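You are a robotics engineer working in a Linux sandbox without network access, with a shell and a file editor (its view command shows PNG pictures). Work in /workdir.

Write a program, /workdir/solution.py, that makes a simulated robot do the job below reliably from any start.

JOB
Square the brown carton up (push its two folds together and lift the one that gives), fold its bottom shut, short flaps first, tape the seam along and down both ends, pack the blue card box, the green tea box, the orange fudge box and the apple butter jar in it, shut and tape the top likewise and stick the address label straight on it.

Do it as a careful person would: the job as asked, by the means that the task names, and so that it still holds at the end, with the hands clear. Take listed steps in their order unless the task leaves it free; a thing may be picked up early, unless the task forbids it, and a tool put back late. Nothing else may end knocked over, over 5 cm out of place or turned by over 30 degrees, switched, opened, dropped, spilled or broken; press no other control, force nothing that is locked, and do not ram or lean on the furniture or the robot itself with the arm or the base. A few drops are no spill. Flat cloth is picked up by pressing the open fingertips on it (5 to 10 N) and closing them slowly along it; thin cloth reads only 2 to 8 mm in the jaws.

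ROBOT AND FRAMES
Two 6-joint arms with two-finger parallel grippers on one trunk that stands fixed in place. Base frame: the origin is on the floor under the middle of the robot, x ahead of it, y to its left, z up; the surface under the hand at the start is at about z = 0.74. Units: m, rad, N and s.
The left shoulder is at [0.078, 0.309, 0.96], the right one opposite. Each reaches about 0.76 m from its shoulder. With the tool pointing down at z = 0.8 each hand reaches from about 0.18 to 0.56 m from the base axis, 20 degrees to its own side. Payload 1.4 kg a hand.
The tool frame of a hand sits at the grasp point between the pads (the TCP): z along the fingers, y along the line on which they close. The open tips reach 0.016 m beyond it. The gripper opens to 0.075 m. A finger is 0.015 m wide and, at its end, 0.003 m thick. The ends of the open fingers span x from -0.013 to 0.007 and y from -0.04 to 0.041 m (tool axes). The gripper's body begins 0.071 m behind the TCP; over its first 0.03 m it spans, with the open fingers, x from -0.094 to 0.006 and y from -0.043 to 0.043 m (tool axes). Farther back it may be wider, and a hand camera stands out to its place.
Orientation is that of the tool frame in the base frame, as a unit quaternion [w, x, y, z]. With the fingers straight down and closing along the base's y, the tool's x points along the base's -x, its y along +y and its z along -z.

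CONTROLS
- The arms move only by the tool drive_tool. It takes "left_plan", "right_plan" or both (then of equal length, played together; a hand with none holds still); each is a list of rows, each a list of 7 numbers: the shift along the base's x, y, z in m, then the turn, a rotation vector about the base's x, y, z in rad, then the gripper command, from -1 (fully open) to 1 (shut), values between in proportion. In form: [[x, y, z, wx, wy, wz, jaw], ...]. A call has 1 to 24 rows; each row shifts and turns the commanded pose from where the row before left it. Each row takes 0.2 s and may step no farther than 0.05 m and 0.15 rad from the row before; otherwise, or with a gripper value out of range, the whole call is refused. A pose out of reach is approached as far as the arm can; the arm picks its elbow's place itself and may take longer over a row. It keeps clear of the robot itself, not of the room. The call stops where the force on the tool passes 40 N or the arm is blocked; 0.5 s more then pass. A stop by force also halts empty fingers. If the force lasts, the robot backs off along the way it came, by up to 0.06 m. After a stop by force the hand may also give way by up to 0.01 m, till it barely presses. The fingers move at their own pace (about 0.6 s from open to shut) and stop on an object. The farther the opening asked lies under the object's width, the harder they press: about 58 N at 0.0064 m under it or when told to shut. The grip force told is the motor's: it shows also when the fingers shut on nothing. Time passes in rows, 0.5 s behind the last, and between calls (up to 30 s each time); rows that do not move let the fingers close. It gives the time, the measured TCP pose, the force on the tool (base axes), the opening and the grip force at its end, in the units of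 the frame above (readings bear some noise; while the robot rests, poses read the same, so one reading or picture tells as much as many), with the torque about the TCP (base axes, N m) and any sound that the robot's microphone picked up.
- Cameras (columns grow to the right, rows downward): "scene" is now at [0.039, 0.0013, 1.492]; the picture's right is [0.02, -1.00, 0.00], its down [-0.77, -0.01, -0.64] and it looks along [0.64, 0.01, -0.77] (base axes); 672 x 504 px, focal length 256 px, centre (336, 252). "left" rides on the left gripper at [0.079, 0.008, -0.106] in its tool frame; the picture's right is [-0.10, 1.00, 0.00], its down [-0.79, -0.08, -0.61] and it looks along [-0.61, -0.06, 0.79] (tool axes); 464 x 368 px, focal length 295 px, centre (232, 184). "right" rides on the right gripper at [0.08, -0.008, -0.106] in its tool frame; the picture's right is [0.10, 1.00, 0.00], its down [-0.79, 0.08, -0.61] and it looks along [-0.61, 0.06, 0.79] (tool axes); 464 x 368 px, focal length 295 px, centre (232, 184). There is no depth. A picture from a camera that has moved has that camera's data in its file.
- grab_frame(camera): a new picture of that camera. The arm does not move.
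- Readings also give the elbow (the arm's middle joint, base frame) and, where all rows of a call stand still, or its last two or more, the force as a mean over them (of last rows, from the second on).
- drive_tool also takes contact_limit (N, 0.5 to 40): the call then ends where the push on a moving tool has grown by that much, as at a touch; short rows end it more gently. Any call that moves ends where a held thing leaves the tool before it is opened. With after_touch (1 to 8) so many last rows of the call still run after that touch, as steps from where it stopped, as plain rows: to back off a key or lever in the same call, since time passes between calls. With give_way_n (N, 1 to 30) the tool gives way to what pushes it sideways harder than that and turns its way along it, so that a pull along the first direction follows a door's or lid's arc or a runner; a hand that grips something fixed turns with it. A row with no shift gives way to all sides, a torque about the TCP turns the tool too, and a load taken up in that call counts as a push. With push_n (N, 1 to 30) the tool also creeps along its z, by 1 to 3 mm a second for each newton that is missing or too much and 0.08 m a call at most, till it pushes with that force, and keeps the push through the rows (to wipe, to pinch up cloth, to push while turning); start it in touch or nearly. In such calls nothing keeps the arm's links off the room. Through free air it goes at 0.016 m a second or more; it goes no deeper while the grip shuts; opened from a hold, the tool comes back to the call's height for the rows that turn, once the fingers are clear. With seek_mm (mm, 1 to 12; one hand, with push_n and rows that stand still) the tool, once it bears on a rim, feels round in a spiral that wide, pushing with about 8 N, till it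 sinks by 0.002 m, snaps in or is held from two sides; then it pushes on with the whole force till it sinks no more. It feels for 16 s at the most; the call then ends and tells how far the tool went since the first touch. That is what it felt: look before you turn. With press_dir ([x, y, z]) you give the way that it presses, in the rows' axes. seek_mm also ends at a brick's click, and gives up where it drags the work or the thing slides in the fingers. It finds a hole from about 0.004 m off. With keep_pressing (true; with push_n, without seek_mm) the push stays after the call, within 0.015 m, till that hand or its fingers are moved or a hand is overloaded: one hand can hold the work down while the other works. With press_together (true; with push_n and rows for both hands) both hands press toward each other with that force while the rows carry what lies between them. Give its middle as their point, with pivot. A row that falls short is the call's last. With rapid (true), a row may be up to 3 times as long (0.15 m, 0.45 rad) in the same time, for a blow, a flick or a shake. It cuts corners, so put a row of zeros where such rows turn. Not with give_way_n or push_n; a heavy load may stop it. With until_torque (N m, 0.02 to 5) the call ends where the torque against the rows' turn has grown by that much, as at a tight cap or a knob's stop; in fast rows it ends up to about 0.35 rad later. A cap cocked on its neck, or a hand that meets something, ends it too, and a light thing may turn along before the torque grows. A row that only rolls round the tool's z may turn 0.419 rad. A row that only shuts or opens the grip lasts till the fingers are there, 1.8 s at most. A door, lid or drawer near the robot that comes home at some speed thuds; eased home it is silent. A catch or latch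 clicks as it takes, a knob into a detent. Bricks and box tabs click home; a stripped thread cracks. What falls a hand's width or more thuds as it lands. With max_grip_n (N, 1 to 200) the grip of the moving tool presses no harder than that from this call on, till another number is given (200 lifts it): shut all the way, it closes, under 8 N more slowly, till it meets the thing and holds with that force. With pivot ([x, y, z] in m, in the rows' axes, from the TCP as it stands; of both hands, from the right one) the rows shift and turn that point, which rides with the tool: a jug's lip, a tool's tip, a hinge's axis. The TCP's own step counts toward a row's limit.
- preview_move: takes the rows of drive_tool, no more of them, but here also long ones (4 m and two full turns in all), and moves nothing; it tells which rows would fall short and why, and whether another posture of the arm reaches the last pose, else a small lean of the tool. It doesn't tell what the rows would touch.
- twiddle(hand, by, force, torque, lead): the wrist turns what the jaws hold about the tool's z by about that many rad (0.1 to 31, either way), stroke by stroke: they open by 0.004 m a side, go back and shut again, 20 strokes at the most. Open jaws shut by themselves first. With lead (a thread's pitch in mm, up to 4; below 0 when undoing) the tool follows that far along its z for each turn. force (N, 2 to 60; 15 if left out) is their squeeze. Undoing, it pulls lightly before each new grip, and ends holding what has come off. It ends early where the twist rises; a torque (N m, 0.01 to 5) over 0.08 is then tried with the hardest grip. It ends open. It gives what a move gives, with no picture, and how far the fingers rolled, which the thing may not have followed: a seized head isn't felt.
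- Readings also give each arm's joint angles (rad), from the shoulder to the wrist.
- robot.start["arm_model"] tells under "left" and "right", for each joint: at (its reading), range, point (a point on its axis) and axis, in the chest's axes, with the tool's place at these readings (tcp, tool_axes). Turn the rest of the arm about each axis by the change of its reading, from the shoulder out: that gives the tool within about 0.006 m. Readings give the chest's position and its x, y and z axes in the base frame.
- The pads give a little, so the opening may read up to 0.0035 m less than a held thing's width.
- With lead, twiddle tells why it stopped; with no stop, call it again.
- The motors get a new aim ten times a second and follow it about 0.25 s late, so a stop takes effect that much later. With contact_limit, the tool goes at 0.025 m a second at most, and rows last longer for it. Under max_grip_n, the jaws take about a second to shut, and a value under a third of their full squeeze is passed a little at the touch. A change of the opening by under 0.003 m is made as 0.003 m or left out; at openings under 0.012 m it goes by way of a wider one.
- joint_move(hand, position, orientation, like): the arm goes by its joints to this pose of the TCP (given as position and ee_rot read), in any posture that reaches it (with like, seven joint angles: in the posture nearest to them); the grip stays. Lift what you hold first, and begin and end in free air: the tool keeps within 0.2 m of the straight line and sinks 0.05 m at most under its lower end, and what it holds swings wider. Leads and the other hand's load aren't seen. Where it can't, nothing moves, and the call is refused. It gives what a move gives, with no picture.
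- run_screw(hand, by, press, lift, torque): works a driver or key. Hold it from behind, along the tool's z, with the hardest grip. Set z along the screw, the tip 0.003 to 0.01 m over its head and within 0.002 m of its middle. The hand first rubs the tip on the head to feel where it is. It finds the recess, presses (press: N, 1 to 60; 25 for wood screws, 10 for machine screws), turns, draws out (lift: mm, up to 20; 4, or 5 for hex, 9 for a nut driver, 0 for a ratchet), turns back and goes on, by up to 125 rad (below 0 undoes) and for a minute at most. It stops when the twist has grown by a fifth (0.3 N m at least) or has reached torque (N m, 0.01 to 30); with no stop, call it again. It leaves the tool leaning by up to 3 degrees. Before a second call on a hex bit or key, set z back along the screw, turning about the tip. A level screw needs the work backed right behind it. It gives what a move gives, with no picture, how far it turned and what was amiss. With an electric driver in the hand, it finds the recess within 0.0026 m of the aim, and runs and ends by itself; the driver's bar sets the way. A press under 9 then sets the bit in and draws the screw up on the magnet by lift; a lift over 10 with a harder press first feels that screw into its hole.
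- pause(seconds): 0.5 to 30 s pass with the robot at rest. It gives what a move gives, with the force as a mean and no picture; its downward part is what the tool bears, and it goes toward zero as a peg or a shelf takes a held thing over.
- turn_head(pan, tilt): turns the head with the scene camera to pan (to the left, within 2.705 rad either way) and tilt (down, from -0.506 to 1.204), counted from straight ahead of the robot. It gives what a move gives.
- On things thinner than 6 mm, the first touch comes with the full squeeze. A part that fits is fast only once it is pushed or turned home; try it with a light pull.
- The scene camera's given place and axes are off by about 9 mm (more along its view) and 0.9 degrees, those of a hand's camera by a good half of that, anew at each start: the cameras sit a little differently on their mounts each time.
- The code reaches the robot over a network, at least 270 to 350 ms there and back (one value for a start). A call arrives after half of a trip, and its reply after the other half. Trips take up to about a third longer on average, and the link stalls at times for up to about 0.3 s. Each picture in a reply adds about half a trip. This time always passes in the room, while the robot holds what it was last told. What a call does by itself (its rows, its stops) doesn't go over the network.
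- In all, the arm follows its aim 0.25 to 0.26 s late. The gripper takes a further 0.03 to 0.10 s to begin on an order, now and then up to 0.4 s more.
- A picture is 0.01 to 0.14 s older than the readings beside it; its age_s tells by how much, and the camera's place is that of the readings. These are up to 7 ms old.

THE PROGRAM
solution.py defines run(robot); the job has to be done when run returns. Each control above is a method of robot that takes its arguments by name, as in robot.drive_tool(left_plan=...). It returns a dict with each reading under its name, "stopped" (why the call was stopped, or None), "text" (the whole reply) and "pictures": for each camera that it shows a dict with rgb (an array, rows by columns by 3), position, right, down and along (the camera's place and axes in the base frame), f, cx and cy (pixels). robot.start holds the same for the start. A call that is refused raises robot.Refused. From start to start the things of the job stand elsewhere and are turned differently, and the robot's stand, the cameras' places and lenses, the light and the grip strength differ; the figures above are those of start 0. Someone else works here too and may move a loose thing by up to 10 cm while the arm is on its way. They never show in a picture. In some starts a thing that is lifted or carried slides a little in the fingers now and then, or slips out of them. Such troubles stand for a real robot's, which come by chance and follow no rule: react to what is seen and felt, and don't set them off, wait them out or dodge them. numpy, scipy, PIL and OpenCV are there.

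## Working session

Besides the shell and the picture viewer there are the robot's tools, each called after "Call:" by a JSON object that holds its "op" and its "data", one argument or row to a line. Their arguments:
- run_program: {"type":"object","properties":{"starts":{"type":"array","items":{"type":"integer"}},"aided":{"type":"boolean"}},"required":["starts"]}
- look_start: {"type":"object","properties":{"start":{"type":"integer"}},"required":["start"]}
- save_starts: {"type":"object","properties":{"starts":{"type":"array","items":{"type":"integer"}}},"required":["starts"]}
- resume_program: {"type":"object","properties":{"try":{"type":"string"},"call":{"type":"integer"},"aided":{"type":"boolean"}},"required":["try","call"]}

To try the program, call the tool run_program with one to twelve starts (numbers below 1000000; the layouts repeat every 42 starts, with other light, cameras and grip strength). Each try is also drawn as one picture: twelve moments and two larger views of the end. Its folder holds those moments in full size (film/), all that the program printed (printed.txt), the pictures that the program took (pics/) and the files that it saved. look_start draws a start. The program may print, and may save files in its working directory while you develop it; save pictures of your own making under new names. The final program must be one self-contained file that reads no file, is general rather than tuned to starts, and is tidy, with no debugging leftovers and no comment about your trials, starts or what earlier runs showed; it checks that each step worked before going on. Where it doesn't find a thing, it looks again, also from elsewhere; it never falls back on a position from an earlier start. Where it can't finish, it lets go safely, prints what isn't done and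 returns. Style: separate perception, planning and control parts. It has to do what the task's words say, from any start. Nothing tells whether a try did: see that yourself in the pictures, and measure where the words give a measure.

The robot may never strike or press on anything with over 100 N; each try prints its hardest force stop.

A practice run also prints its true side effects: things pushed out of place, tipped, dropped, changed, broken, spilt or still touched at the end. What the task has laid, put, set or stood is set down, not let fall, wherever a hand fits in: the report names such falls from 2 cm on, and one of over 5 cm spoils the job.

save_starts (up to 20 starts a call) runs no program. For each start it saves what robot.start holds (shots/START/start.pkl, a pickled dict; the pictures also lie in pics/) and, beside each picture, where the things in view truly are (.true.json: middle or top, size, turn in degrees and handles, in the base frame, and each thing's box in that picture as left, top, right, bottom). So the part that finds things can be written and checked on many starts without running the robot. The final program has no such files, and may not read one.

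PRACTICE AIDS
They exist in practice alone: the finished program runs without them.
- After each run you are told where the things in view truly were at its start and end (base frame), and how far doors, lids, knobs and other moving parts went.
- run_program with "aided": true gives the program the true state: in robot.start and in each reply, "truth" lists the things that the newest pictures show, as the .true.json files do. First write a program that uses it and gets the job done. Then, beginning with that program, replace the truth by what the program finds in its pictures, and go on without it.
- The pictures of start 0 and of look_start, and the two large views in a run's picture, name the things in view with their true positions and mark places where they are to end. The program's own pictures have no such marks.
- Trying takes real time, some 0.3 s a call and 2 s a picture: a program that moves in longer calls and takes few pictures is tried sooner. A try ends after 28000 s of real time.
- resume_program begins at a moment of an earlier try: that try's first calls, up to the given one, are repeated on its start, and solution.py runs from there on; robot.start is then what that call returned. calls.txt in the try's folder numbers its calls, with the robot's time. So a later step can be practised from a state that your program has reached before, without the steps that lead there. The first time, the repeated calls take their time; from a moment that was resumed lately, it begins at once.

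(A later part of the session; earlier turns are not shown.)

```bash
cd /workdir && ls runs/119_start384 runs/119_start384/film && python - <<'E'
from PIL import Image
import glob
print(Image.open('runs/119_start384/film.png').size)
for f in sorted(glob.glob('runs/119_start384/film/*')): 
    if f.endswith('png'): print(f, Image.open(f).size)
E
cat src/80_job.py
```

```text
runs/119_start384:
calls.txt
film
film.png
pics
printed.txt
solution.py

runs/119_start384/film:
00_0s.png
01_870s.png
02_1470s.png
03_1857s.png
04_2044s.png
05_2229s.png
06_2324s.png
07_2512s.png
08_2655s.png
09_2666s.png
10_2729s.png
11_2798s.png
(1280, 1000)
runs/119_start384/film/00_0s.png (640, 400)
runs/119_start384/film/01_870s.png (640, 400)
runs/119_start384/film/02_1470s.png (640, 400)
runs/119_start384/film/03_1857s.png (640, 400)
runs/119_start384/film/04_2044s.png (640, 400)
runs/119_start384/film/05_2229s.png (640, 400)
runs/119_start384/film/06_2324s.png (640, 400)
runs/119_start384/film/07_2512s.png (640, 400)
runs/119_start384/film/08_2655s.png (640, 400)
runs/119_start384/film/09_2666s.png (640, 400)
runs/119_start384/film/10_2729s.png (640, 400)
runs/119_start384/film/11_2798s.png (640, 400)
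# ======================================================================================
# The job
# ======================================================================================

class Job:
    """The steps of the job. Each looks, acts and checks, and can be begun again after a setback."""

    TRIES = 12
    SQUARE = 83                         # the least angle between the walls that will do
    GOODS_GRIP, LABEL_GRIP = 12, 20
    HALF_FOLDED = 25                    # the angle guessed for a flap that has got away from the finger
    ROOMY, MOST_PUSH = 0.64, 0.036      # how far off the leaflet should stand, and how far it may be pushed

    def __init__(self, robot):
        self.driver = Driver(robot)
        self.eye = Eye(self.driver)
        self.scene = self.first_scene = self.places = None
        self.wall_taped = False                 # the right wall, where the strip begins, can't be seen
        self.sprung = {}                        # angles to which the flaps go back if the hands let go
        self.carried = {}                       # for a hand: what it carries, and the paths to put that back

    def steps(self):
        return {'check the arms against the camera': self.calibrate,
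                'find the things': self.survey,
                'make room': self.make_room,
                'square the carton': self.square,
                'stand it bottom up': lambda: self.stand(self.places.upturned),
                'lay the tape gun ready': self.ready_gun,
                'fold the bottom shut': lambda: self.fold(self.places.upturned),
                'tape the bottom': self.tape,
                'lay it on its side': self.tumble,
                'stand it upright': lambda: self.stand(self.places.upright),
                **{f'pack the {name}': lambda name=name: self.pack(name) for name in STOWAGE},
                'fold the top shut': lambda: self.fold(self.places.upright),
                'tape the top': self.tape,
                'stick the label on': self.label,
                'put the tape gun back': self.return_gun}

    def run(self):
        names = list(self.steps())
        for name, step in self.steps().items():
            if not self.attempt(name, step):
                print('Not done: ' + '; '.join(names[names.index(name):]) + '.')
                return
        self.park()
        print('The carton is packed, taped and labelled.')

    def attempt(self, name, step):
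        """Try a step till it works. An arm that has just fallen short keeps farther from the robot."""
        shortfalls = []
        for _ in range(self.TRIES):
            for arm in ARMS:
                arm.caution = 0.005 * shortfalls.count(arm.name)
            try:
                step()
                return True
            except Setback as setback:
                print(f'Trying to {name}: {setback}.')
                shortfalls = shortfalls + [setback.side] if isinstance(setback, Shortfall) else []
                LEFT.caution = RIGHT.caution = 0
                self.recover()
        return False

    def recover(self):
        """Put down what the hands hold, let go and get clear."""
        if self.sprung:
            self.sprung, self.scene.carton = {}, replace(self.scene.carton, **self.sprung)
        for action in (self.let_go, self.back_off, self.put_down, self.park):
            for arm in ARMS:
                try:
                    action(arm)
                except Setback as setback:
                    print(f'Getting the {arm.name} hand clear: {setback}.')

    def let_go(self, arm):
        """Stop pushing, and open jaws that pinch something which is not being carried."""
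        driver = self.driver
        driver.relax(arm)
        if arm in self.carried and not self.holds(arm, self.carried[arm][0]):
            lost = self.carried.pop(arm)[0]
            driver.unload(arm)
            if isinstance(lost, Good):
                self.scene.goods[lost.name] = lost.fallen()
        if arm not in self.carried and driver.key[arm].gaps[0] == 0 and driver.gap(arm) > 0.001:
            driver.grip(arm, min(driver.gap(arm) + 0.03, OPEN))

    def back_off(self, arm):
        driver = self.driver
        if not driver.is_parked(arm):
            driver.follow(plan_retreat(driver.here(arm), self.room().beside(driver.here(other(arm)))), step=0.015)

    def room(self, *without):
        carried = [thing for thing, _, _ in self.carried.values()]
        return self.scene.room(*without, *carried) if self.scene else UNKNOWN_ROOM

    def park(self, *arms):
        for arm in arms or (RIGHT, LEFT):
            if not self.driver.is_parked(arm):
                self.go(posture(arm, Arm.PARKED))

    def go(self, *paths):
        for path in paths:
            self.driver.travel(path, self.room())

    def look(self, *shapes, **free):
        """Find the carton with the arms out of the way."""
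        self.park()
        return self.eye.carton(shapes or [self.scene.carton], **free)

    def calibrate(self):
        self.park()
        self.eye.calibrate()

    def survey(self):
        self.scene = self.eye.survey()
        self.first_scene = replace(self.scene)

    # ---- Carrying ----

    def holds(self, arm, thing):
        return abs(self.driver.gap(arm) - thing.width) < 0.008

    def straddle(self, thing, take):
        """Bring the open jaws round a thing. They are centred on a good partly by the hand's camera."""
        driver, arm, closing = self.driver, take.arm, take.turns[-1][:, 1] * (1, 1, 0)
        is_good = isinstance(thing, Good)
        self.go(take)
        off = np.clip(self.eye.confirm(thing, arm if is_good else None) @ closing, -0.012, 0.012)
        for aside in 0.5 * is_good * off + np.copysign(0.006, off) * V(0, 1, -1):
            driver.follow(take.shifted(aside * closing), step=0.012, every=4, steer=[arm], guard=0.03)
            if length(driver.error(arm)) < 0.014:
                driver.settle(arm)
            if length(driver.error(arm)) < 0.009:
                return
            driver.relax(arm)
        raise Setback(f'a finger has landed on the {thing.name}')

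    def pick_up(self, thing, take, lift, force):
        driver, arm = self.driver, take.arm
        self.straddle(thing, take)
        for _ in range(3):              # a thing that is met askew takes time to turn square
            if driver.grip(arm, 0, force) < thing.width + 0.003:
                break
        if not self.holds(arm, thing):
            if isinstance(thing, Good) and self.holds(arm, thing.rolled()):
                self.scene.goods[thing.name] = thing.rolled()
            raise Setback(f'the {thing.name} is not in the jaws as it should be')
        self.carried[arm] = thing, lift[:1] + replace(take[-1:], gaps=0, held=lift.held), take[::-1]
        driver.relax(arm)
        if isinstance(thing, Gun):
            driver.load[arm] = Gun.WEIGHT, driver.pose(arm).local(thing.frame.place(Gun.CENTRE))
        driver.follow(lift)
        if not self.holds(arm, thing):
            raise Setback(f'the {thing.name} has slipped')

    def put_down(self, arm, *paths):
        """Set down what a hand carries, at the end of the given way or else where it was taken."""
        driver = self.driver
        if arm not in self.carried:
            return
        thing, *back = self.carried[arm]
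        lower, leave = paths or back
        if length(driver.where(arm, NIL) - lower.tcp()[0]) > 0.03:
            self.go(lower)
        driver.follow(lower.shifted(0.004 * UP), step=0.012, every=4, steer=[arm], guard=0.03 * isinstance(thing, Good))
        driver.settle(arm, within=0.012)        # this presses a gun flat that has tipped in the jaws
        driver.follow(replace(lower[-1:], pushes=downward(4)), step=0.004)
        driver.unload(arm)
        driver.relax(arm)
        del self.carried[arm]
        driver.grip(arm, leave.gaps[0])
        driver.follow(leave[1:], step=0.015)

    def move(self, good, target, plan):
        take, lift, lower, leave = plan
        self.pick_up(good, take, lift, self.GOODS_GRIP)
        self.go(lower)
        self.put_down(take.arm, lower, leave)
        self.scene.goods[good.name] = target
        self.park()
        self.scene.goods[good.name] = self.eye.thing(target)

    def slide_gun(self, target):
        driver, scene = self.driver, self.scene
        self.park()
        gun = scene.gun = self.eye.thing(scene.gun)
        if gun.is_near(target, 0.02, 6):
            return
        take, slide, leave = plan_gun_slide(gun, target, self.room(gun))
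        self.straddle(gun, take)
        driver.grip(RIGHT, 0)
        if not self.holds(RIGHT, gun):
            driver.grip(RIGHT, GUN_GAP)
            raise Setback('the tape gun is not in the jaws')
        driver.follow(slide, step=0.012, every=6, steer=[RIGHT])
        driver.relax(RIGHT)
        driver.grip(RIGHT, GUN_GAP)
        driver.follow(leave[1:])
        scene.gun = target
        self.park()
        gun = scene.gun = self.eye.thing(target)
        if not gun.is_near(target, 0.03, 12):
            raise Setback('the tape gun is not at its place')

    def return_gun(self):
        self.slide_gun(plan_gun_return(self.scene.gun, self.first_scene.gun, self.room(self.scene.gun)))

    def clear(self, needed, *but):
        """Move the goods that stand where space is needed or where the hands will not get at them later."""
        scene, goods, carton = self.scene, self.scene.goods, self.places.upright
        for name in sorted(goods, key=lambda name: -goods[name].y):
            good = goods[name]
            if good not in but and (in_the_way(good, needed) or is_better_moved(good, scene, needed, carton)):
                self.park()
                good = goods[name] = self.search(good)
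                self.move(good, *plan_clearing(good, scene, needed, carton))

    def push_leaflet(self):
        """Push the leaflet back by a little, if that is worth it and can be done."""
        driver, scene = self.driver, self.scene
        self.park()
        scene.leaflet, scene.brown_print = self.eye.leaflet(scene.table)
        leaflet, room = scene.leaflet, self.room(scene.leaflet)
        distance = min(self.ROOMY, self.first_scene.leaflet.x + self.MOST_PUSH) - leaflet.x
        if distance < 0.01 or not is_feasible(plan_push, leaflet, distance, room):
            return
        meet, push = plan_push(leaflet, distance, room)
        self.go(meet)
        driver.follow(meet)
        driver.settle(meet.arm)
        driver.follow(push[:1], step=0.005, every=3, steer=[meet.arm], guard=0.03)
        driver.relax(meet.arm)
        driver.follow(push[1:])
        self.park()
        scene.leaflet, scene.brown_print = self.eye.leaflet(scene.table)

    def make_room(self):
        scene = self.scene
        if not self.places:
            self.push_leaflet()
            self.places = choose_places(scene)
        self.clear(self.places.needed)
        self.look()
        scene.gun = self.eye.thing(scene.gun, self.eye.latest)
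        try:
            target = plan_gun_clearing(scene, self.places)
        except Setback:                         # the carton may lie in the gun's way
            self.place_flat(scene.carton)
            target = plan_gun_clearing(scene, self.places)
        if target is not scene.gun:
            self.slide_gun(target)

    def ready_gun(self):
        """Bring the gun to where it can be taken up, and draw it nearer first if its handle is too far off."""
        driver, scene = self.driver, self.scene
        for _ in range(3):
            self.park()
            gun = scene.gun = self.eye.thing(scene.gun)
            with suppress(Setback):
                target = plan_gun_parking(scene, self.places.sealing, self.places.upturned)
                break
            behind, pull = plan_gun_pull(gun, self.room(gun))
            self.go(behind)
            self.eye.confirm(gun)
            driver.follow(behind, step=0.012, every=4, steer=[RIGHT], guard=0.02)
            driver.follow(pull, step=0.008)
        else:
            raise Setback('the tape gun is out of reach')
        if target is not gun:
            self.slide_gun(target)

    # ---- Erecting ----

    def drag(self, flat, paths):
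        """Slide the flat carton under the fingertips."""
        driver, arms = self.driver, [path.arm for path in paths]
        self.go(*paths)
        self.eye.confirm(flat)
        driver.follow(*[path[:2] for path in paths], step=0.015, every=3, steer=arms)
        driver.follow(*[path[2:-2] for path in paths], step=0.008, every=3, press=arms)
        driver.follow(*[path[[-3] * 3] for path in paths], every=1, press=arms)
        driver.relax(*arms)
        driver.follow(*[path[-1:] for path in paths])

    def place_flat(self, flat):
        """Bring the carton to its place for squaring, as far as can be, and tell where it has got to."""
        for _ in range(3):
            target = replace(self.places.flat, shear=flat.shear)
            if flat.is_near(target, 0.018, 5):
                if is_feasible(plan_squaring, flat, self.room(flat)):
                    break
                x, y, _ = flat.toward(target, 1.5).origin       # the soft arms swallow part of a short drag
                target = replace(target, x=x, y=y)
            try:
                plan = plan_drag(flat, target, self.room(flat))
            except Setback:
                break
            self.drag(flat, plan.paths)
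            flat = self.look(target, flat)
        return flat

    def look_opened(self):
        """Find the lying carton, however far it has opened."""
        carton = self.look(*[replace(self.scene.carton, shear=shear) for shear in (2, 45, 90)], shear=4)
        if carton.shear < 6:
            carton = self.scene.carton = replace(carton, shear=2)
        return carton

    def pin(self, flat, land, nudge, pin, leave):
        """Feel for the table, then for the ledge by which the lower flap juts out, and press on that.

        Tell by how much the ledge is off the planned one.
        """
        driver, amends = self.driver, NIL
        for _ in range(2):
            driver.follow(land[:2], step=0.01, every=3, steer=[LEFT])
< truncated lines 352-408 >
... step=0.015, every=6, steer=[LEFT], guard=0.04)
        driver.follow(land, step=0.008, every=5, steer=[LEFT], guard=0.04)
        driver.relax(LEFT)
        driver.grip(LEFT, OPEN)
        driver.follow(leave, step=0.015)
        self.scene.carton = replace(target, shear=tube.shear)
        if not self.look(self.scene.carton, tube, **({} if tube.tail_shut else dict(shear=2))).standing:
            raise Setback('the carton does not stand')

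    def clamp(self, plan):
        """Take the carton by its ends through a plan's moves."""
        driver = self.driver
        clamps, moves, releases = (plan.paths[i::3] for i in range(3))
        self.go(*clamps)
        self.eye.confirm(self.scene.carton)
        driver.follow(*[path[:2] for path in clamps], step=0.015)
        driver.settle(*ARMS)
        driver.follow(*[path[2:] for path in clamps], step=0.006)
        driver.follow(*moves, step=0.008)
        driver.follow(*releases, step=0.01)

    def shift(self, place):
        """Slide the opened carton to a place between the hands, and tell where it has got to."""
        carton = self.scene.carton
        self.clamp(plan_shifting(carton, place, self.room(carton)))
        self.scene.carton = carton.moved_to(place)
        return self.look(self.scene.carton, carton)

    def tumble(self):
        carton = self.look()
        target, _ = plan_turning(carton, self.places.upright, self.scene.table, self.room(carton))
        self.clamp(plan_tumble(carton, target, self.room(carton)))
        self.scene.carton = target
        if self.look(target, carton).standing:
            raise Setback('the carton has not gone over')

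    # ---- Sealing ----

    def steady(self, target):
        """Hold the open carton at its place with the right hand; tell the way to let go of it."""
        driver, carton = self.driver, self.scene.carton
        target = carton.moved_to(target)
        take, slide, turn, leave = plan_steadying(carton, target, self.room(carton))
        self.go(take)
        self.eye.confirm(carton)
        driver.follow(take, step=0.012, every=3, steer=[RIGHT], guard=0.015)
        driver.settle(RIGHT)
        if not 0.001 < driver.grip(RIGHT, 0) < 0.007:
            raise Setback('the flap is not in the jaws')
        driver.follow(slide, step=0.01, every=6, steer=[RIGHT])
        driver.follow(turn, step=0.012, every=4, steer=[RIGHT])
        self.sprung['right'] = 20
        self.eye.carton([steadied(target)])
        return leave

    def folded(self, **sprung):
        self.sprung.update(sprung)
        self.scene.carton = replace(self.scene.carton, **dict.fromkeys(sprung, 90))

    def bend(self, name, path):
        """Push a flap over; if that fails, it is left part way."""
        self.sprung[name] = self.HALF_FOLDED
        self.driver.bear(path)

    def fold_short_flaps(self, place):
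        """The left hand is left holding its flap down; the right one stays down by itself."""
        driver, scene = self.driver, self.scene
        let_go = self.steady(place) if scene.carton.left < 45 else None
        left_in, left_fold, left_hold, right_in, right_fold, overbend, right_out = plan_short_flaps(
            scene.carton, self.room(scene.carton), driver.here(RIGHT))
        self.go(left_in)
        driver.follow(left_in, step=0.015)
        driver.settle(LEFT, within=0.002)
        self.bend('left', left_fold)
        self.folded(left=66)
        driver.follow(left_hold, step=0.004, guard=0.03)
        if let_go:
            driver.relax(RIGHT)
            driver.follow(let_go, step=0.008)
        if scene.carton.right < 90:
            self.go(right_in)
            driver.follow(right_in, step=0.015)
            self.bend('right', right_fold)
            driver.follow(overbend, step=0.014, every=1, steer=[RIGHT], guard=0.035)
            driver.settle(RIGHT, within=0.004, tries=3)
            driver.pause(8)
            self.folded(right=90)
            driver.relax(RIGHT)
            driver.follow(right_out)
            self.park(RIGHT)
        self.eye.carton([scene.carton])

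    def fold_near_flap(self, way_in, fold):
        self.go(way_in)
        self.eye.confirm(self.scene.carton)
        self.driver.follow(way_in, step=0.015)
        self.bend('near', fold)
        self.folded(left=90, near=SPRUNG)

    def crease_near_flap(self):
        driver, carton = self.driver, self.scene.carton
        way_in, fold, _, way_out = plan_near_flap(carton, self.room(carton), driver.here(LEFT))
        self.fold_near_flap(way_in, fold)
        driver.relax(RIGHT)
        driver.follow(way_out)
        self.scene.carton = replace(self.scene.carton, near=SPRUNG)
        self.park(RIGHT)
        self.eye.carton([self.scene.carton])

    def fold_long_flaps(self):
        """The left hand is left holding both down."""
        driver, carton = self.driver, self.scene.carton
        near_in, near_fold, near_hold, near_out, far_in, far_fold, hold = plan_long_flaps(
            carton, self.room(carton), driver.here(LEFT))
        if driver.is_parked(LEFT):
            self.go(far_in)
        self.fold_near_flap(near_in, near_fold)
        driver.follow(near_hold, step=0.004, every=2, press=[RIGHT])
        driver.relax(LEFT)
        driver.follow(far_in, step=0.012, every=3, steer=[LEFT])
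        self.bend('far', far_fold)
        self.folded(far=SPRUNG)
        driver.follow(hold, step=0.004, every=2, press=[LEFT], guard=0.025)
        driver.relax(RIGHT)
        driver.follow(near_out)

    def realign(self):
        """Bring a half shut carton back to its place if it cannot be sealed where it has got to."""
        carton, room = self.scene.carton, self.room(self.scene.carton)
        place = self.places.upright if carton.tail_shut else self.places.upturned
        if (carton.near >= 45 and is_feasible(plan_shifting, carton, place, room)
                and not is_feasible(plan_sealing, place.moved_to(carton), self.scene.table, room)):
            self.shift(place)

    def fold(self, place):
        carton, self.wall_taped = self.scene.carton, False
        carton = self.look(*[replace(carton, **{name: angle}) for name in SHUT for angle in (0, self.HALF_FOLDED, 50)
                             if getattr(carton, name) == self.HALF_FOLDED])
        self.realign()
        if carton.near < 45:
            self.fold_short_flaps(place)
            self.crease_near_flap()
        self.fold_long_flaps()
        self.check_shut()

    def check_shut(self):
        self.park(RIGHT)
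        if not is_shut(self.eye.view(), self.scene.carton):
            self.sprung['far'] = self.HALF_FOLDED
            raise Setback('the far flap is not down')

    def hold_flaps(self, carton):
        """Press the folded flaps down again."""
        driver = self.driver
        hold, = plan_holding(carton, self.room(carton))
        self.go(hold)
        self.eye.confirm(carton)
        driver.follow(hold[:2], step=0.012)
        driver.settle(LEFT)
        driver.follow(hold[2:], step=0.005)
        self.folded(near=SPRUNG, far=SPRUNG)
        driver.follow(hold[[-1] * 2], every=1, press=[LEFT])
        self.check_shut()

    def is_sealed(self):
        scene = self.scene
        shut = replace(self.look(scene.carton, replace(scene.carton, **SHUT)), **SHUT)
        if self.wall_taped and is_taped(self.eye.latest, shut):
            scene.carton = shut
        return scene.carton is shut

    def tape(self):
        driver, scene = self.driver, self.scene
        if not self.sprung:
            self.ready_gun()
            if scene.carton.far < 45:
                self.fold(scene.carton)
            elif self.is_sealed():
                return
            else:
                self.realign()
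                self.hold_flaps(scene.carton)
        view = self.eye.view()
        carton, gun = self.eye.carton([scene.carton], view), self.eye.thing(scene.gun, view)
        scene.gun = gun
        take, lift = plan_gun_lift(gun, self.room(gun))
        room = self.room(gun, carton)
        showing = plan_taping(carton, GUN_GRASP, room).paths[0]
        self.pick_up(gun, take, lift, 200)
        self.go(showing)
        self.roll_tape(plan_taping(carton, self.eye.gun_grasp(view), room))
        self.put_down(RIGHT)
        if not self.is_sealed():
            raise Setback('the tape has not stuck all the way')

    def roll(self, path, **options):
        steering = {'press' if path.pushes.any() else 'steer': [RIGHT]}
        self.driver.follow(path, step=0.007, every=2, **steering, **options)

    def roll_wall(self, path, **options):
        """Lest the carton slide, the left hand bears down harder and takes up half of the push."""
        driver, hold = self.driver, self.driver.key[LEFT]
        driver.follow(replace(hold, pushes=downward(24) - path.pushes[0] / 2))
        driver.heard.clear()
        self.roll(path, **options)
        driver.relax(RIGHT)
        driver.follow(hold)

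    def begin_strip(self, start, touch, wall):
        """Roll up the right wall till the tape is heard to stick; it rips off the roll as it does.

        Tell how far off its path the roller has met the wall, and how far the carton has slid since.
        """
        driver, inward, rips = self.driver, self.scene.carton.frame.axes[:, 1], 0
        for harder, enough in ((1, 2), (1.25, 2), (1.5, 1)):
            driver.follow(start, step=0.012, every=3, steer=[RIGHT])
            driver.follow(touch, every=1, press=[RIGHT])
            felt = driver.felt(RIGHT)
            self.roll_wall(replace(wall, pushes=harder * wall.pushes).shifted(felt))
            slid = max(0, (driver.where(RIGHT, wall.spot) - wall.points[-1] - felt) @ inward - 0.005) * inward
            rips += driver.heard['rip'] - driver.heard['snap']
            if rips >= enough or length(slid) > 0.01:
                break
        self.wall_taped |= rips > 0
        return felt, slid

    def roll_tape(self, plan):
        """Lay one strip. The roller feels for the first wall and the top, since the gun is long and the wrist soft."""
        driver = self.driver
        approach, touch, wall, corner, first, second, over, down, leave, press = plan
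        driver.follow(approach, step=0.012, every=3, steer=[RIGHT])
        self.eye.confirm(self.scene.carton)
        felt, slid = self.begin_strip(approach[-1:], touch, wall)
        felt, press = felt + slid, press.shifted(slid)
        self.scene.carton = replace(self.scene.carton, x=self.scene.carton.x + slid[0], y=self.scene.carton.y + slid[1])
        self.roll(corner.shifted(felt))
        self.roll(first.shifted(felt), guard=0.035)
        self.sprung = {}
        driver.relax(LEFT)
        self.back_off(LEFT)
        self.go(press)
        driver.follow(press, step=0.008)
        self.roll(second.shifted(felt), guard=0.035)
        felt = felt + driver.felt(RIGHT)
        self.roll(over.shifted(felt))
        self.roll_wall(down.shifted(felt), until='snap')
        driver.follow(leave.shifted(slid), step=0.015)
        driver.relax(LEFT)
        driver.follow(press[:1])

    # ---- Packing and labelling ----

    def peek(self, thing):
        """A view from close above a thing's place, by the right hand's camera."""
        self.go(*plan_peek(thing.frame.origin, self.room()))
        view = self.eye.hand_view(RIGHT)
        self.park(RIGHT)
        return view

    def search(self, good):
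        """Where a good is on the table; it may be hard to see, or have rolled over."""
        for shape, look in itertools.product((good, good.rolled()), (self.eye.view, lambda: self.peek(good))):
            with suppress(Setback):
                return self.eye.thing(shape, look())
        raise Setback(f'the {good.name} is not to be seen')

    def locate(self, good):
        """Where a good is on the table, or None if it is in the carton."""
        try:
            return self.search(good)
        except Setback:
            if not is_packed(self.peek(self.scene.carton), good, self.scene.carton):
                raise

    def fetch(self, good):
        """Bring a good to where the right hand can take it, and tell where it has got to."""
        try:
            passing = plan_passing(good, self.scene, surely=True)
        except Setback:
            self.clear(stage(self.scene.table), good)
            passing = plan_passing(good, self.scene)
        self.move(good, *passing)
        return self.scene.goods[good.name]

    def pack(self, name):
        scene, carton = self.scene, self.look()
        good = scene.goods[name] = self.locate(scene.goods[name])
        if good:
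            try:
                plan = plan_packing(good, carton, self.room(good, carton))
            except Setback:
                good = self.fetch(good)
                plan = plan_packing(good, carton, self.room(good, carton))
            take, lift, way_in, way_out = plan
            self.pick_up(good, take, lift, self.GOODS_GRIP)
            self.go(way_in)
            self.eye.confirm(carton)
            self.put_down(RIGHT, way_in, way_out)
            if not (isinstance(good, FallenJar) or is_packed(self.eye.hand_view(RIGHT), good, carton)):
                raise Setback(f'the {name} is not in the carton')
        del scene.goods[name]

    def lay_label(self, carton):
        driver, scene = self.driver, self.scene
        feeder = scene.feeder = self.eye.thing(scene.feeder)
        loaded = top_light(self.eye.latest, feeder)
        if loaded < 0.6:
            raise Setback('the label is not to be seen')
        take, draw, lay, leave, dab = plan_labelling(feeder, carton, self.room(feeder, carton))
        self.go(take)
        self.eye.confirm(feeder)
        self.eye.confirm(carton)
        driver.follow(take[:2])
        driver.settle(LEFT)
        driver.follow(take[2:], step=0.008, every=2, steer=[LEFT], guard=0.015)
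        driver.grip(LEFT, 0, self.LABEL_GRIP)
        driver.follow(draw, step=0.01)
        self.go(lay)
        if top_light(self.eye.view(), feeder) > 0.85 * loaded:
            raise Setback('the label has stayed on the feeder')
        driver.follow(lay, step=0.008, every=2, steer=[LEFT])
        self.go(dab)
        driver.follow(dab[:4], step=0.008)
        driver.grip(LEFT, leave.gaps[0])
        driver.follow(leave, step=0.01)
        driver.follow(dab[4:], step=0.01)

    def label(self):
        carton = self.look()
        if not find_label(self.eye.latest, carton):
            self.lay_label(carton)
            carton = self.look()
        label = find_label(self.eye.latest, carton)
        if not label:
            raise Setback('the label is not on the carton')
        dabs, = plan_smoothing(label, carton, self.room(carton))
        self.go(dabs)
        self.eye.confirm(carton)
        self.driver.follow(dabs, step=0.012)
        if abs(label.yaw - carton.yaw) > 8:
            print('The label is not quite straight.')


def run(robot):
    Job(robot).run()
```

View /workdir/runs/119_start384/film.png

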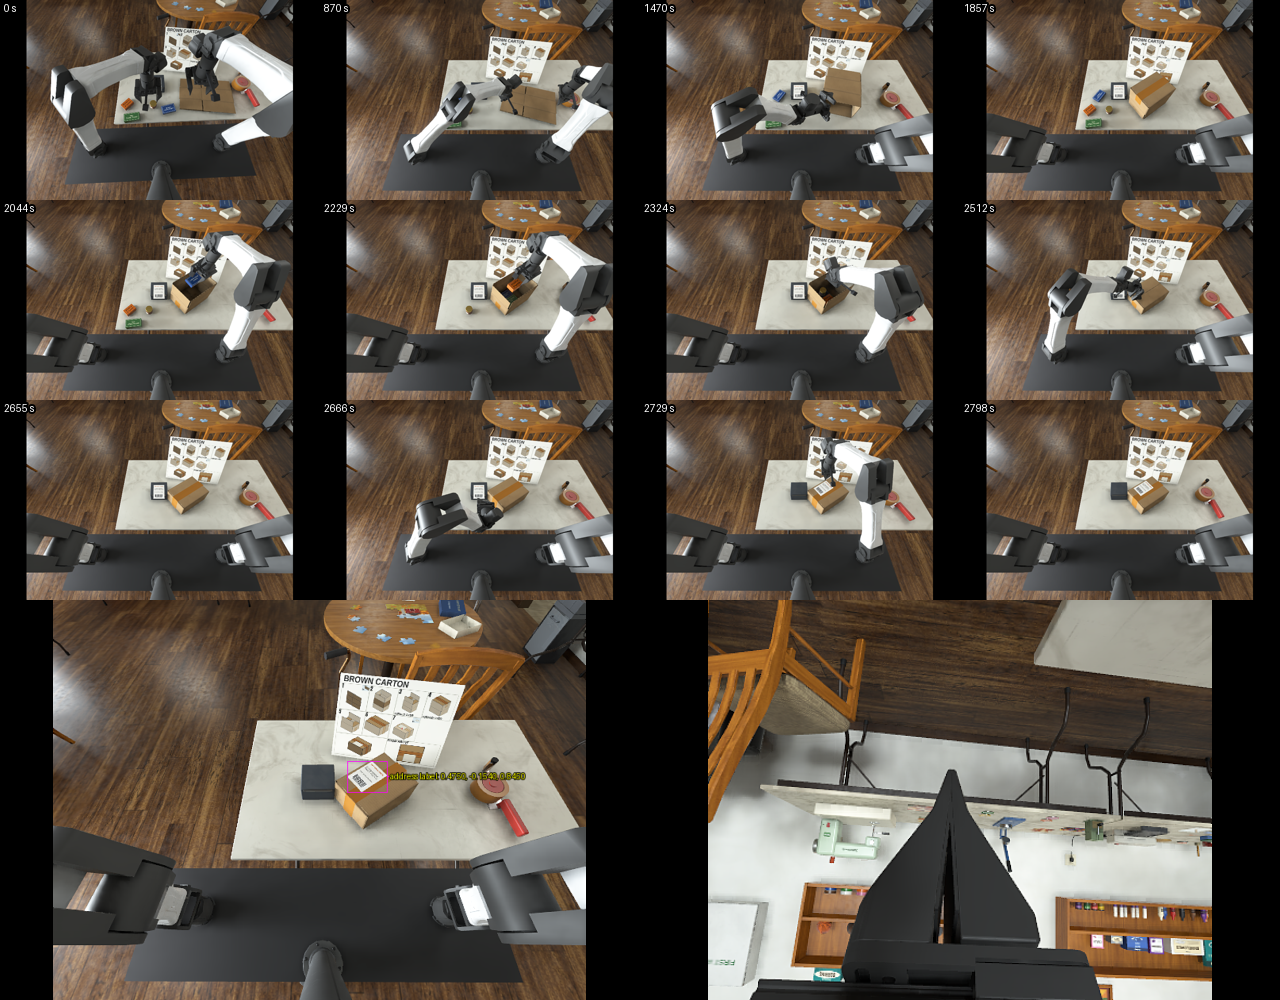

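```bash
cd /workdir && python - <<'E'
from PIL import Image, ImageDraw
import glob
starts=[331,332,333,334,335,336,337,338,339,340,341,384]
W,H=520,330
M=Image.new('RGB',(3*W,4*H))
for i,s in enumerate(starts):
    f=sorted(glob.glob(f'runs/119_start{s}/film/11_*'))[0]
    im=Image.open(f).convert('RGB').crop((290,110,550,275)).resize((W,H),Image.LANCZOS)
    ImageDraw.Draw(im).text((4,4),str(s),fill=(255,255,0))
    M.paste(im,((i%3)*W,(i//3)*H))
M.save('v/end119.png')
E
sed -n 348,410p src/80_job.py
```

```text
        driver.follow(meet[3:].shifted(ahead), step=0.003)
        slid = 0.002 - driver.error(RIGHT) @ across
        if slid > 0.024:
            raise Setback('the carton slides away')
        self.scene.carton = replace(flat, shear=90)
        driver.bear(arc.shifted(ahead + slid * across), guard=0.035, keep=1)
        driver.pause(15)
        driver.relax(RIGHT)
        driver.follow(back.shifted(ahead + slid * across))
        driver.relax(LEFT)
        driver.follow(leave.shifted(pinned), step=0.01)
        if self.look_opened().shear < self.SQUARE:
            raise Setback('the carton is not square')

    def stand(self, place):
        driver, tube = self.driver, self.look()
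        if not is_feasible(plan_standing, tube, place, self.room(tube)):
            tube = self.shift(plan_freeing(tube, place, self.scene.table, self.room(tube)))
        target, (enter, hook, pinch, carry, land, leave) = plan_standing(tube, place, self.room(tube))
        self.go(enter)
        self.eye.confirm(tube)
        driver.follow(enter, step=0.012, every=3, steer=[LEFT], guard=0.015)
        driver.follow(hook, step=0.015)
        driver.follow(pinch)
        driver.grip(LEFT, 0)
        driver.follow(carry, step=0.015, every=6, steer=[LEFT], guard=0.04)
        driver.follow(land, step=0.008, every=5, steer=[LEFT], guard=0.04)
        driver.relax(LEFT)
        driver.grip(LEFT, OPEN)
        driver.follow(leave, step=0.015)
        self.scene.carton = replace(target, shear=tube.shear)
        if not self.look(self.scene.carton, tube, **({} if tube.tail_shut else dict(shear=2))).standing:
            raise Setback('the carton does not stand')

    def clamp(self, plan):
        """Take the carton by its ends through a plan's moves."""
        driver = self.driver
        clamps, moves, releases = (plan.paths[i::3] for i in range(3))
        self.go(*clamps)
        self.eye.confirm(self.scene.carton)
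        driver.follow(*[path[:2] for path in clamps], step=0.015)
        driver.settle(*ARMS)
        driver.follow(*[path[2:] for path in clamps], step=0.006)
        driver.follow(*moves, step=0.008)
        driver.follow(*releases, step=0.01)

    def shift(self, place):
        """Slide the opened carton to a place between the hands, and tell where it has got to."""
        carton = self.scene.carton
        self.clamp(plan_shifting(carton, place, self.room(carton)))
        self.scene.carton = carton.moved_to(place)
        return self.look(self.scene.carton, carton)

    def tumble(self):
        carton = self.look()
        target, _ = plan_turning(carton, self.places.upright, self.scene.table, self.room(carton))
        self.clamp(plan_tumble(carton, target, self.room(carton)))
        self.scene.carton = target
        if self.look(target, carton).standing:
            raise Setback('the carton has not gone over')

    # ---- Sealing ----
```

View /workdir/v/end119.png

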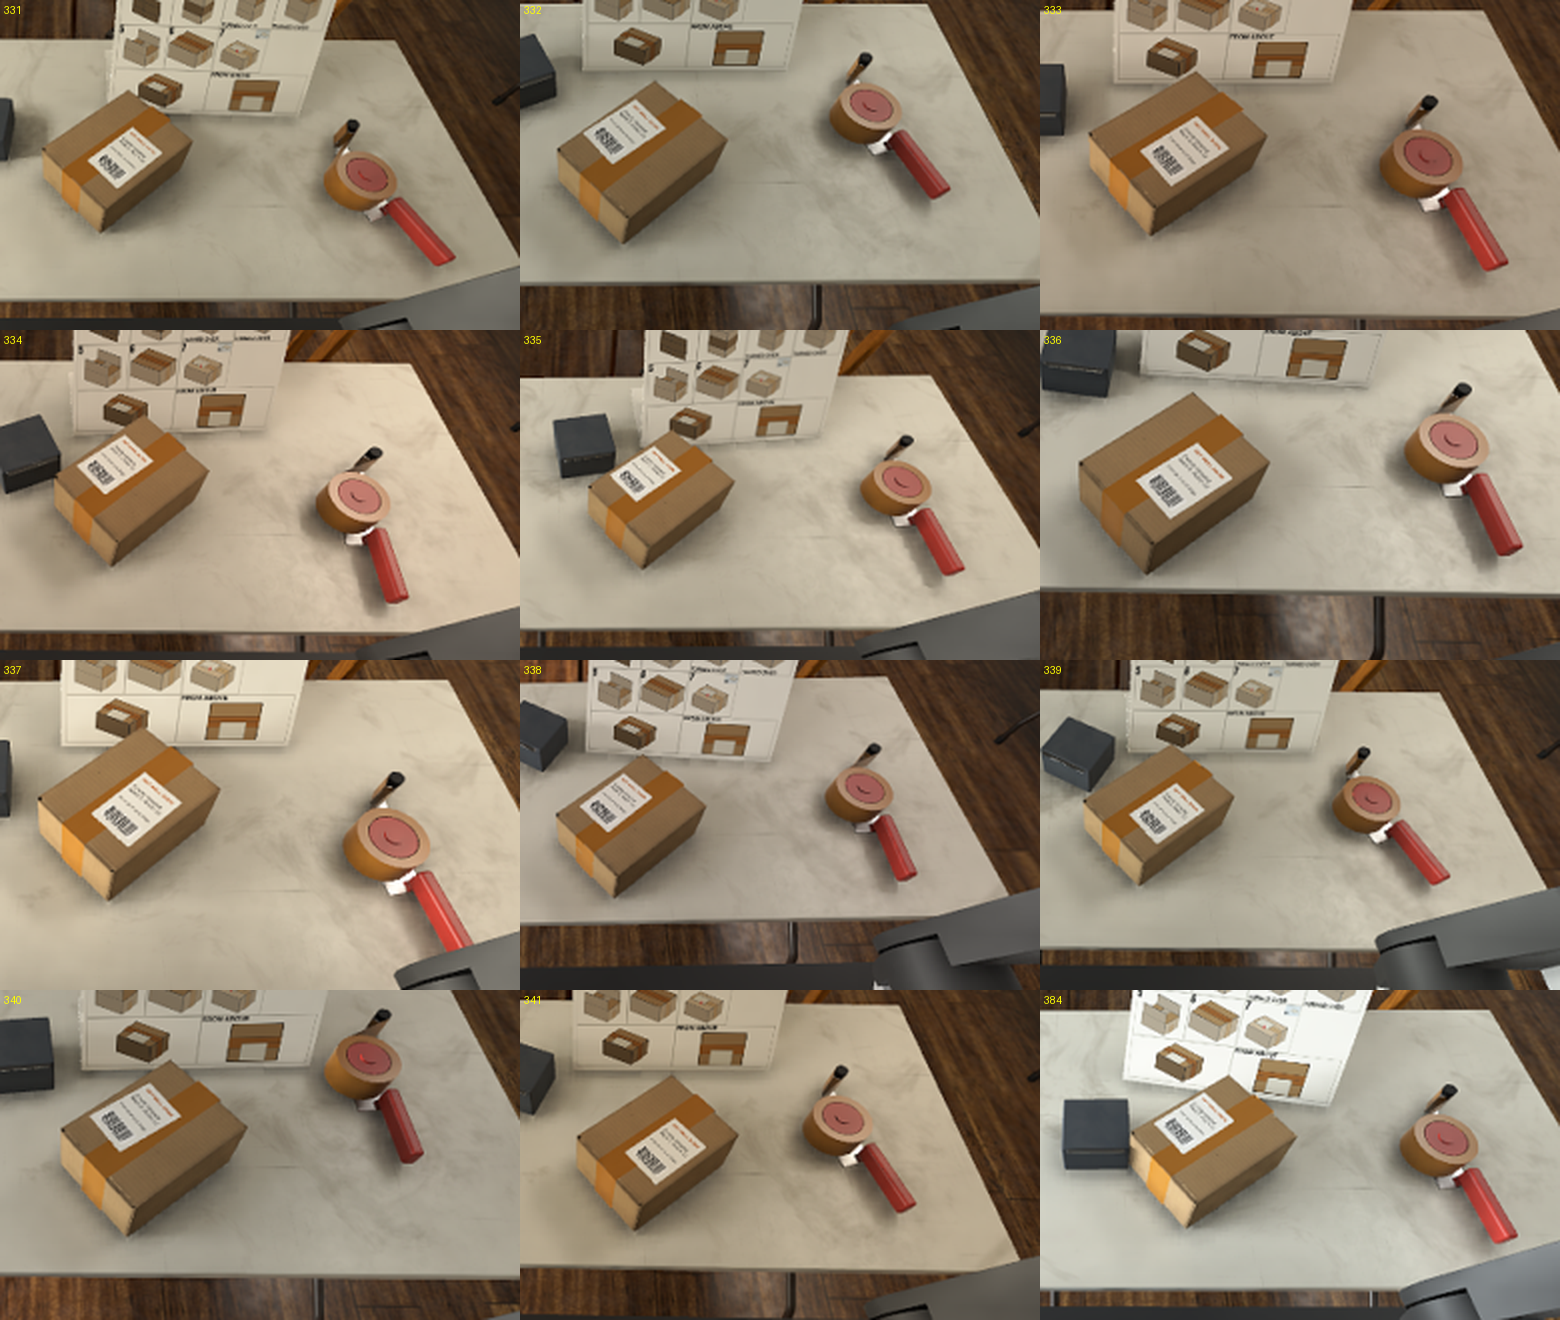

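```bash
cd /workdir; grep -n -A48 "^def plan_labelling" solution.py; grep -n -A45 "^def script_label\|^def labelling" solution.py | head -90; echo ---; grep -nE "open\(|pickle|truth|imwrite|\.save\(|np\.load|os\.|sys\.|TODO|debug" solution.py; grep -nE "^(import|from) " solution.py; python -m py_compile solution.py && md5sum solution.py runs/119_start384/solution.py runs/118_start357/solution.py; awk 'length>120' solution.py | wc -l
```

```text
1795:def plan_labelling(feeder, carton, room):
1796-    """The left hand draws the label off and lays it beside the seam; the right holds it while the left lets go."""
1797-    rim, top = carton.rim.child(V(0, 0, Carton.CARD / 2)), carton.boxes()
1798-    askew, roll, half, lean = choices((0, 15, -15, 30, -30, 45), (-90, 90), (-1, 1), (78, 68, 58))
1799-    hold = vectors(-LABEL[0] / 2 + 0.016, 0.018 * sind(askew) * 2, 0)
1800-
1801-    def at_feeder(gap, back, up):
1802-        turn = Rz(-askew) @ tilted(lean, 0, roll)
1803-        points = hold + vectors(-np.array(back) * cosd(askew), np.array(back) * sind(askew), up)
1804-        return room.holding(*top).touching(feeder.boxes()[0]), Path(LEFT, points, turn, gap).within(feeder.label())
1805-
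1806-    def at_carton(gap, back, up):
1807-        label = rim.child(vectors(0.032 * half, 0.008, 0), Rz(-90))
1808-        points = hold + vectors(-np.array(back) * cosd(askew), np.array(back) * sind(askew), up)
1809-        return (room.holding(feeder.boxes()[0]).touching(*top),
1810-                Path(LEFT, points, Rz(-askew) @ tilted(68, 0, roll), gap).within(label))
1811-    plan = choose((askew / 15) ** 2 + (roll > 0) / 2 + ((78 - lean) / 10) ** 2,
1812-                  at_feeder(0.026, (0.05, 0.036, 0), (0.03, 0, 0)),
1813-                  at_feeder(0, (0.01, 0.03, 0.05, 0.05), (0.003, 0.013, 0.043, 0.11)),
1814-                  at_carton(0, (-0.014, -0.014, -0.008, -0.003, 0), (0.11, 0.068, 0.04, 0.02, 0.007)),
1815-                  at_carton(0.009, (0, 0.03, 0.06), (0.011, 0.014, 0.06)))
1816-    laid = plan.paths[2][-1:]
1817-    spot = rim.at(np.sign(rim.local(laid.points[0])[0]) * 0.032, -0.025, 0)
1818-    return plan + plan_dabs([spot], room.holding(feeder.boxes()[0]).touching(*top).beside(laid))
1819-
1820-
1821-def plan_dabs(spots, room):
1822-    """The right hand's shut fingers press on one spot after another; rubbing would drag the carton along."""
1823-    lean, left, roll = choices((15, 30, 40, -30), (0, 15), (0, 45, 90, -45, -90))
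1824-    points = np.concatenate([spot + np.outer((0.018, 0.002, 0, 0, 0.002, 0.018), UP) for spot in spots])
1825-    points[[0, -1], 2] += 0.025
1826-    path = Path(RIGHT, points, tilted(lean, left, roll), 0, downward(np.tile((0, 0, 7, 8, 0, 0), len(spots))))
1827-    return choose((lean / 60) ** 2, (room, path))
1828-
1829-
1830-def plan_smoothing(label, carton, room):
1831-    """Press the label down all over, from its middle outward."""
1832-    along, across = np.repeat((-0.015, -0.045, 0.015, 0.045), 2), 0.022 * V(1, -1, -1, 1, 1, -1, -1, 1)
1833-    return plan_dabs(label.frame.at(across, along, Carton.WALL + Carton.CARD), room.touching(*carton.boxes()))
1834-
1835-# ======================================================================================
1836-# Planning: where each step is done
1837-# ======================================================================================
1838-
1839-SHUT = dict(near=90.0, right=90.0, far=90.0, left=90.0)
1840-LEAD_EDGE = vectors(-0.131, V(-0.112, 0.112), 0)                        # the lying carton's near corners
1841-XS, YS = np.arange(0.345, 0.53, 0.015), np.arange(-0.25, -0.02, 0.02)   # where both hands can work on it
1842-
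1843-
---
7:import itertools
8:import re
9:from collections import Counter
10:from contextlib import suppress
11:from dataclasses import dataclass, field, replace
13:import cv2
14:import numpy as np
15:from scipy.optimize import least_squares
16:from scipy.spatial import cKDTree
17:from scipy.spatial.transform import Rotation
0da2608531af139f05c92b53628b2f67  solution.py
0da2608531af139f05c92b53628b2f67  runs/119_start384/solution.py
0da2608531af139f05c92b53628b2f67  runs/118_start357/solution.py
0
```

```bash
cd /workdir && sed -n 290,362p src/80_job.py; for s in 118_start* 119_start*; do :; done; for d in runs/118_start* runs/119_start*; do echo "== $d"; cut -c1-150 $d/printed.txt | head -8; done
```

```text
                if is_feasible(plan_squaring, flat, self.room(flat)):
                    break
                x, y, _ = flat.toward(target, 1.5).origin       # the soft arms swallow part of a short drag
                target = replace(target, x=x, y=y)
            try:
                plan = plan_drag(flat, target, self.room(flat))
            except Setback:
                break
            self.drag(flat, plan.paths)
            flat = self.look(target, flat)
        return flat

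    def look_opened(self):
        """Find the lying carton, however far it has opened."""
        carton = self.look(*[replace(self.scene.carton, shear=shear) for shear in (2, 45, 90)], shear=4)
        if carton.shear < 6:
            carton = self.scene.carton = replace(carton, shear=2)
        return carton

    def pin(self, flat, land, nudge, pin, leave):
        """Feel for the table, then for the ledge by which the lower flap juts out, and press on that.

        Tell by how much the ledge is off the planned one.
        """
        driver, amends = self.driver, NIL
        for _ in range(2):
            driver.follow(land[:2], step=0.01, every=3, steer=[LEFT])
            driver.follow(land[2:], step=0.003)
            table = driver.where(LEFT)[2]
            shift = amends + (table - TABLE_Z + 0.0005) * UP
            driver.follow(nudge[:1].shifted(shift), step=0.004)
            driver.follow(nudge[1:].shifted(shift), step=0.004, every=1, steer=[LEFT])
            shift = shift - driver.error(LEFT) * (1, 1, 0)
            driver.follow(pin.shifted(shift), step=0.004)
            layers = round((driver.where(LEFT)[2] - table) / (Carton.CARD + 0.0004) + 0.15)
            if layers == 1:
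                return shift
            amends = amends + (flat.frame.along(0.006, 0, 0.002) if layers < 1 else -0.002 * UP)
            driver.relax(LEFT)
            driver.follow(leave[:2].shifted(shift), step=0.01)
        raise Setback('the fingertip does not find the lower flap')

    def square(self):
        driver = self.driver
        flat = self.look_opened() if self.scene.carton.shear > 2 else self.look()
        if flat.shear > self.SQUARE:
            return
        if flat.shear < 40:
            flat = self.place_flat(flat)
        elif not is_feasible(plan_squaring, flat, self.room(flat)):
            flat = self.shift(self.places.flat)
        land, nudge, pin, leave, meet, arc, back = plan_squaring(flat, self.room(flat))
        self.go(land, meet)
        self.eye.confirm(flat)
        pinned = self.pin(flat, land, nudge, pin, leave)
        along, across = flat.frame.axes.T[:2]
        ahead = (NUDGE + pinned @ along) * along
        driver.follow(meet[:3].shifted(ahead), step=0.01, every=3, steer=[RIGHT])
        driver.follow(meet[3:].shifted(ahead), step=0.003)
        slid = 0.002 - driver.error(RIGHT) @ across
        if slid > 0.024:
            raise Setback('the carton slides away')
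        self.scene.carton = replace(flat, shear=90)
        driver.bear(arc.shifted(ahead + slid * across), guard=0.035, keep=1)
        driver.pause(15)
        driver.relax(RIGHT)
        driver.follow(back.shifted(ahead + slid * across))
        driver.relax(LEFT)
        driver.follow(leave.shifted(pinned), step=0.01)
        if self.look_opened().shear < self.SQUARE:
            raise Setback('the carton is not square')

    def stand(self, place):
== runs/118_start313
Trying to pack the orange fudge box: the orange fudge box is not in the jaws as it should be.
Trying to pack the orange fudge box: stopped in row 3 (left hand): the held thing left the tool; the commanded pose is now the measured one.
Trying to tape the top: stopped in row 20 (right hand): the held thing left the tool; the commanded pose is now the measured one.
Trying to tape the top: the tape gun is out of reach.
The carton is packed, taped and labelled.
== runs/118_start315
Trying to make room: the apple butter jar is not in the jaws as it should be.
The carton is packed, taped and labelled.
== runs/118_start326
Trying to make room: the apple butter jar seems to have been moved.
Trying to make room: the apple butter jar is not in the jaws as it should be.
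The carton is packed, taped and labelled.
== runs/118_start327
Trying to pack the orange fudge box: the orange fudge box seems to have been moved.
The carton is packed, taped and labelled.
== runs/118_start328
Trying to pack the orange fudge box: the orange fudge box seems to have been moved.
Trying to pack the orange fudge box: stopped in row 4 (left hand): the held thing left the tool; the commanded pose is now the measured one.
Trying to pack the orange fudge box: the orange fudge box seems to have been moved.
The carton is packed, taped and labelled.
== runs/118_start329
Trying to pack the orange fudge box: stopped in row 4 (right hand): the held thing left the tool; the commanded pose is now the measured one.
The carton is packed, taped and labelled.
== runs/118_start330
Trying to make room: a finger has landed on the blue card box.
The carton is packed, taped and labelled.
== runs/118_start344
Trying to square the carton: the carton is not square.
The carton is packed, taped and labelled.
== runs/118_start354
The carton is packed, taped and labelled.
== runs/118_start357
Trying to square the carton: the carton is not square.
Trying to tape the bottom: stopped in row 18 (right hand): the held thing left the tool; the commanded pose is now the measured one.
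Trying to tape the bottom: the tape gun seems to have been moved.
Trying to tape the bottom: the tape gun seems to have been moved.
Trying to tape the bottom: the tape gun is not to be seen.
Trying to tape the bottom: the tape gun is not to be seen.
Trying to tape the bottom: the tape gun is not to be seen.
Trying to tape the bottom: the tape gun is not to be seen.
== runs/118_start359
Trying to make room: the orange fudge box seems to have been moved.
Trying to fold the bottom shut: the right hand met something.
Trying to pack the blue card box: the blue card box is not in the jaws as it should be.
The carton is packed, taped and labelled.
== runs/118_start395
Trying to tape the bottom: the right arm fell short.
The carton is packed, taped and labelled.
== runs/119_start331
The carton is packed, taped and labelled.
== runs/119_start332
Trying to make room: stopped in row 4 (left hand): the held thing left the tool; the commanded pose is now the measured one.
Trying to pack the blue card box: stopped in row 4 (right hand): the held thing left the tool; the commanded pose is now the measured one.
The carton is packed, taped and labelled.
== runs/119_start333
The carton is packed, taped and labelled.
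== runs/119_start334
Trying to pack the green tea box: the green tea box seems to have been moved.
The carton is packed, taped and labelled.
== runs/119_start335
Trying to pack the orange fudge box: stopped in row 4 (left hand): the held thing left the tool; the commanded pose is now the measured one.
The carton is packed, taped and labelled.
== runs/119_start336
Trying to pack the green tea box: a finger has landed on the green tea box.
Trying to pack the orange fudge box: the orange fudge box seems to have been moved.
Trying to pack the apple butter jar: the apple butter jar seems to have been moved.
The carton is packed, taped and labelled.
== runs/119_start337
The carton is packed, taped and labelled.
== runs/119_start338
Trying to pack the blue card box: the blue card box is not in the jaws as it should be.
The carton is packed, taped and labelled.
== runs/119_start339
The carton is packed, taped and labelled.
== runs/119_start340
Trying to pack the blue card box: the blue card box is not in the jaws as it should be.
The carton is packed, taped and labelled.
== runs/119_start341
The carton is packed, taped and labelled.
== runs/119_start384
Trying to square the carton: the carton is not square.
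Trying to square the carton: the carton is not square.
Trying to square the carton: the carton is not square.
Trying to square the carton: the carton is not square.
Trying to square the carton: the carton is not square.
The carton is packed, taped and labelled.
```

```bash
cd /workdir && grep -n "pause" runs/119_start384/calls.txt | head -8; python - <<'E'
from PIL import Image, ImageDraw
import glob,re,os
d='runs/119_start384'
calls=[l for l in open(d+'/calls.txt') if 'pause' in l]
nums=[int(re.search(r'\d+',l).group()) for l in calls][:6]
pics=sorted((int(os.path.basename(f).split('_')[0]),f) for f in glob.glob(d+'/pics/*_scene.png'))
W,H=400,300
M=Image.new('RGB',(4*W,3*H))
k=0
for n in nums:
    b=[p for p in pics if p[0]<n][-1]; a=[p for p in pics if p[0]>n][0]
    for tag,p in (('before',b),('after',a)):
        im=Image.open(p[1]).convert('RGB').crop((300,130,580,340)).resize((W,H),Image.LANCZOS)
        ImageDraw.Draw(im).text((4,4),f'{tag} {n}: pic {p[0]}',fill=(255,255,0))
        M.paste(im,((k%4)*W,(k//4)*H)); k+=1
M.save('v/sq384.png')
E
```

```text
191:191 421.7 s pause
304:304 622.8 s pause
416:416 823.6 s pause
530:530 1026.5 s pause
642:642 1226.0 s pause
750:750 1425.2 s pause
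836:836 1594.3 s pause
1251:1251 2401.8 s pause
```

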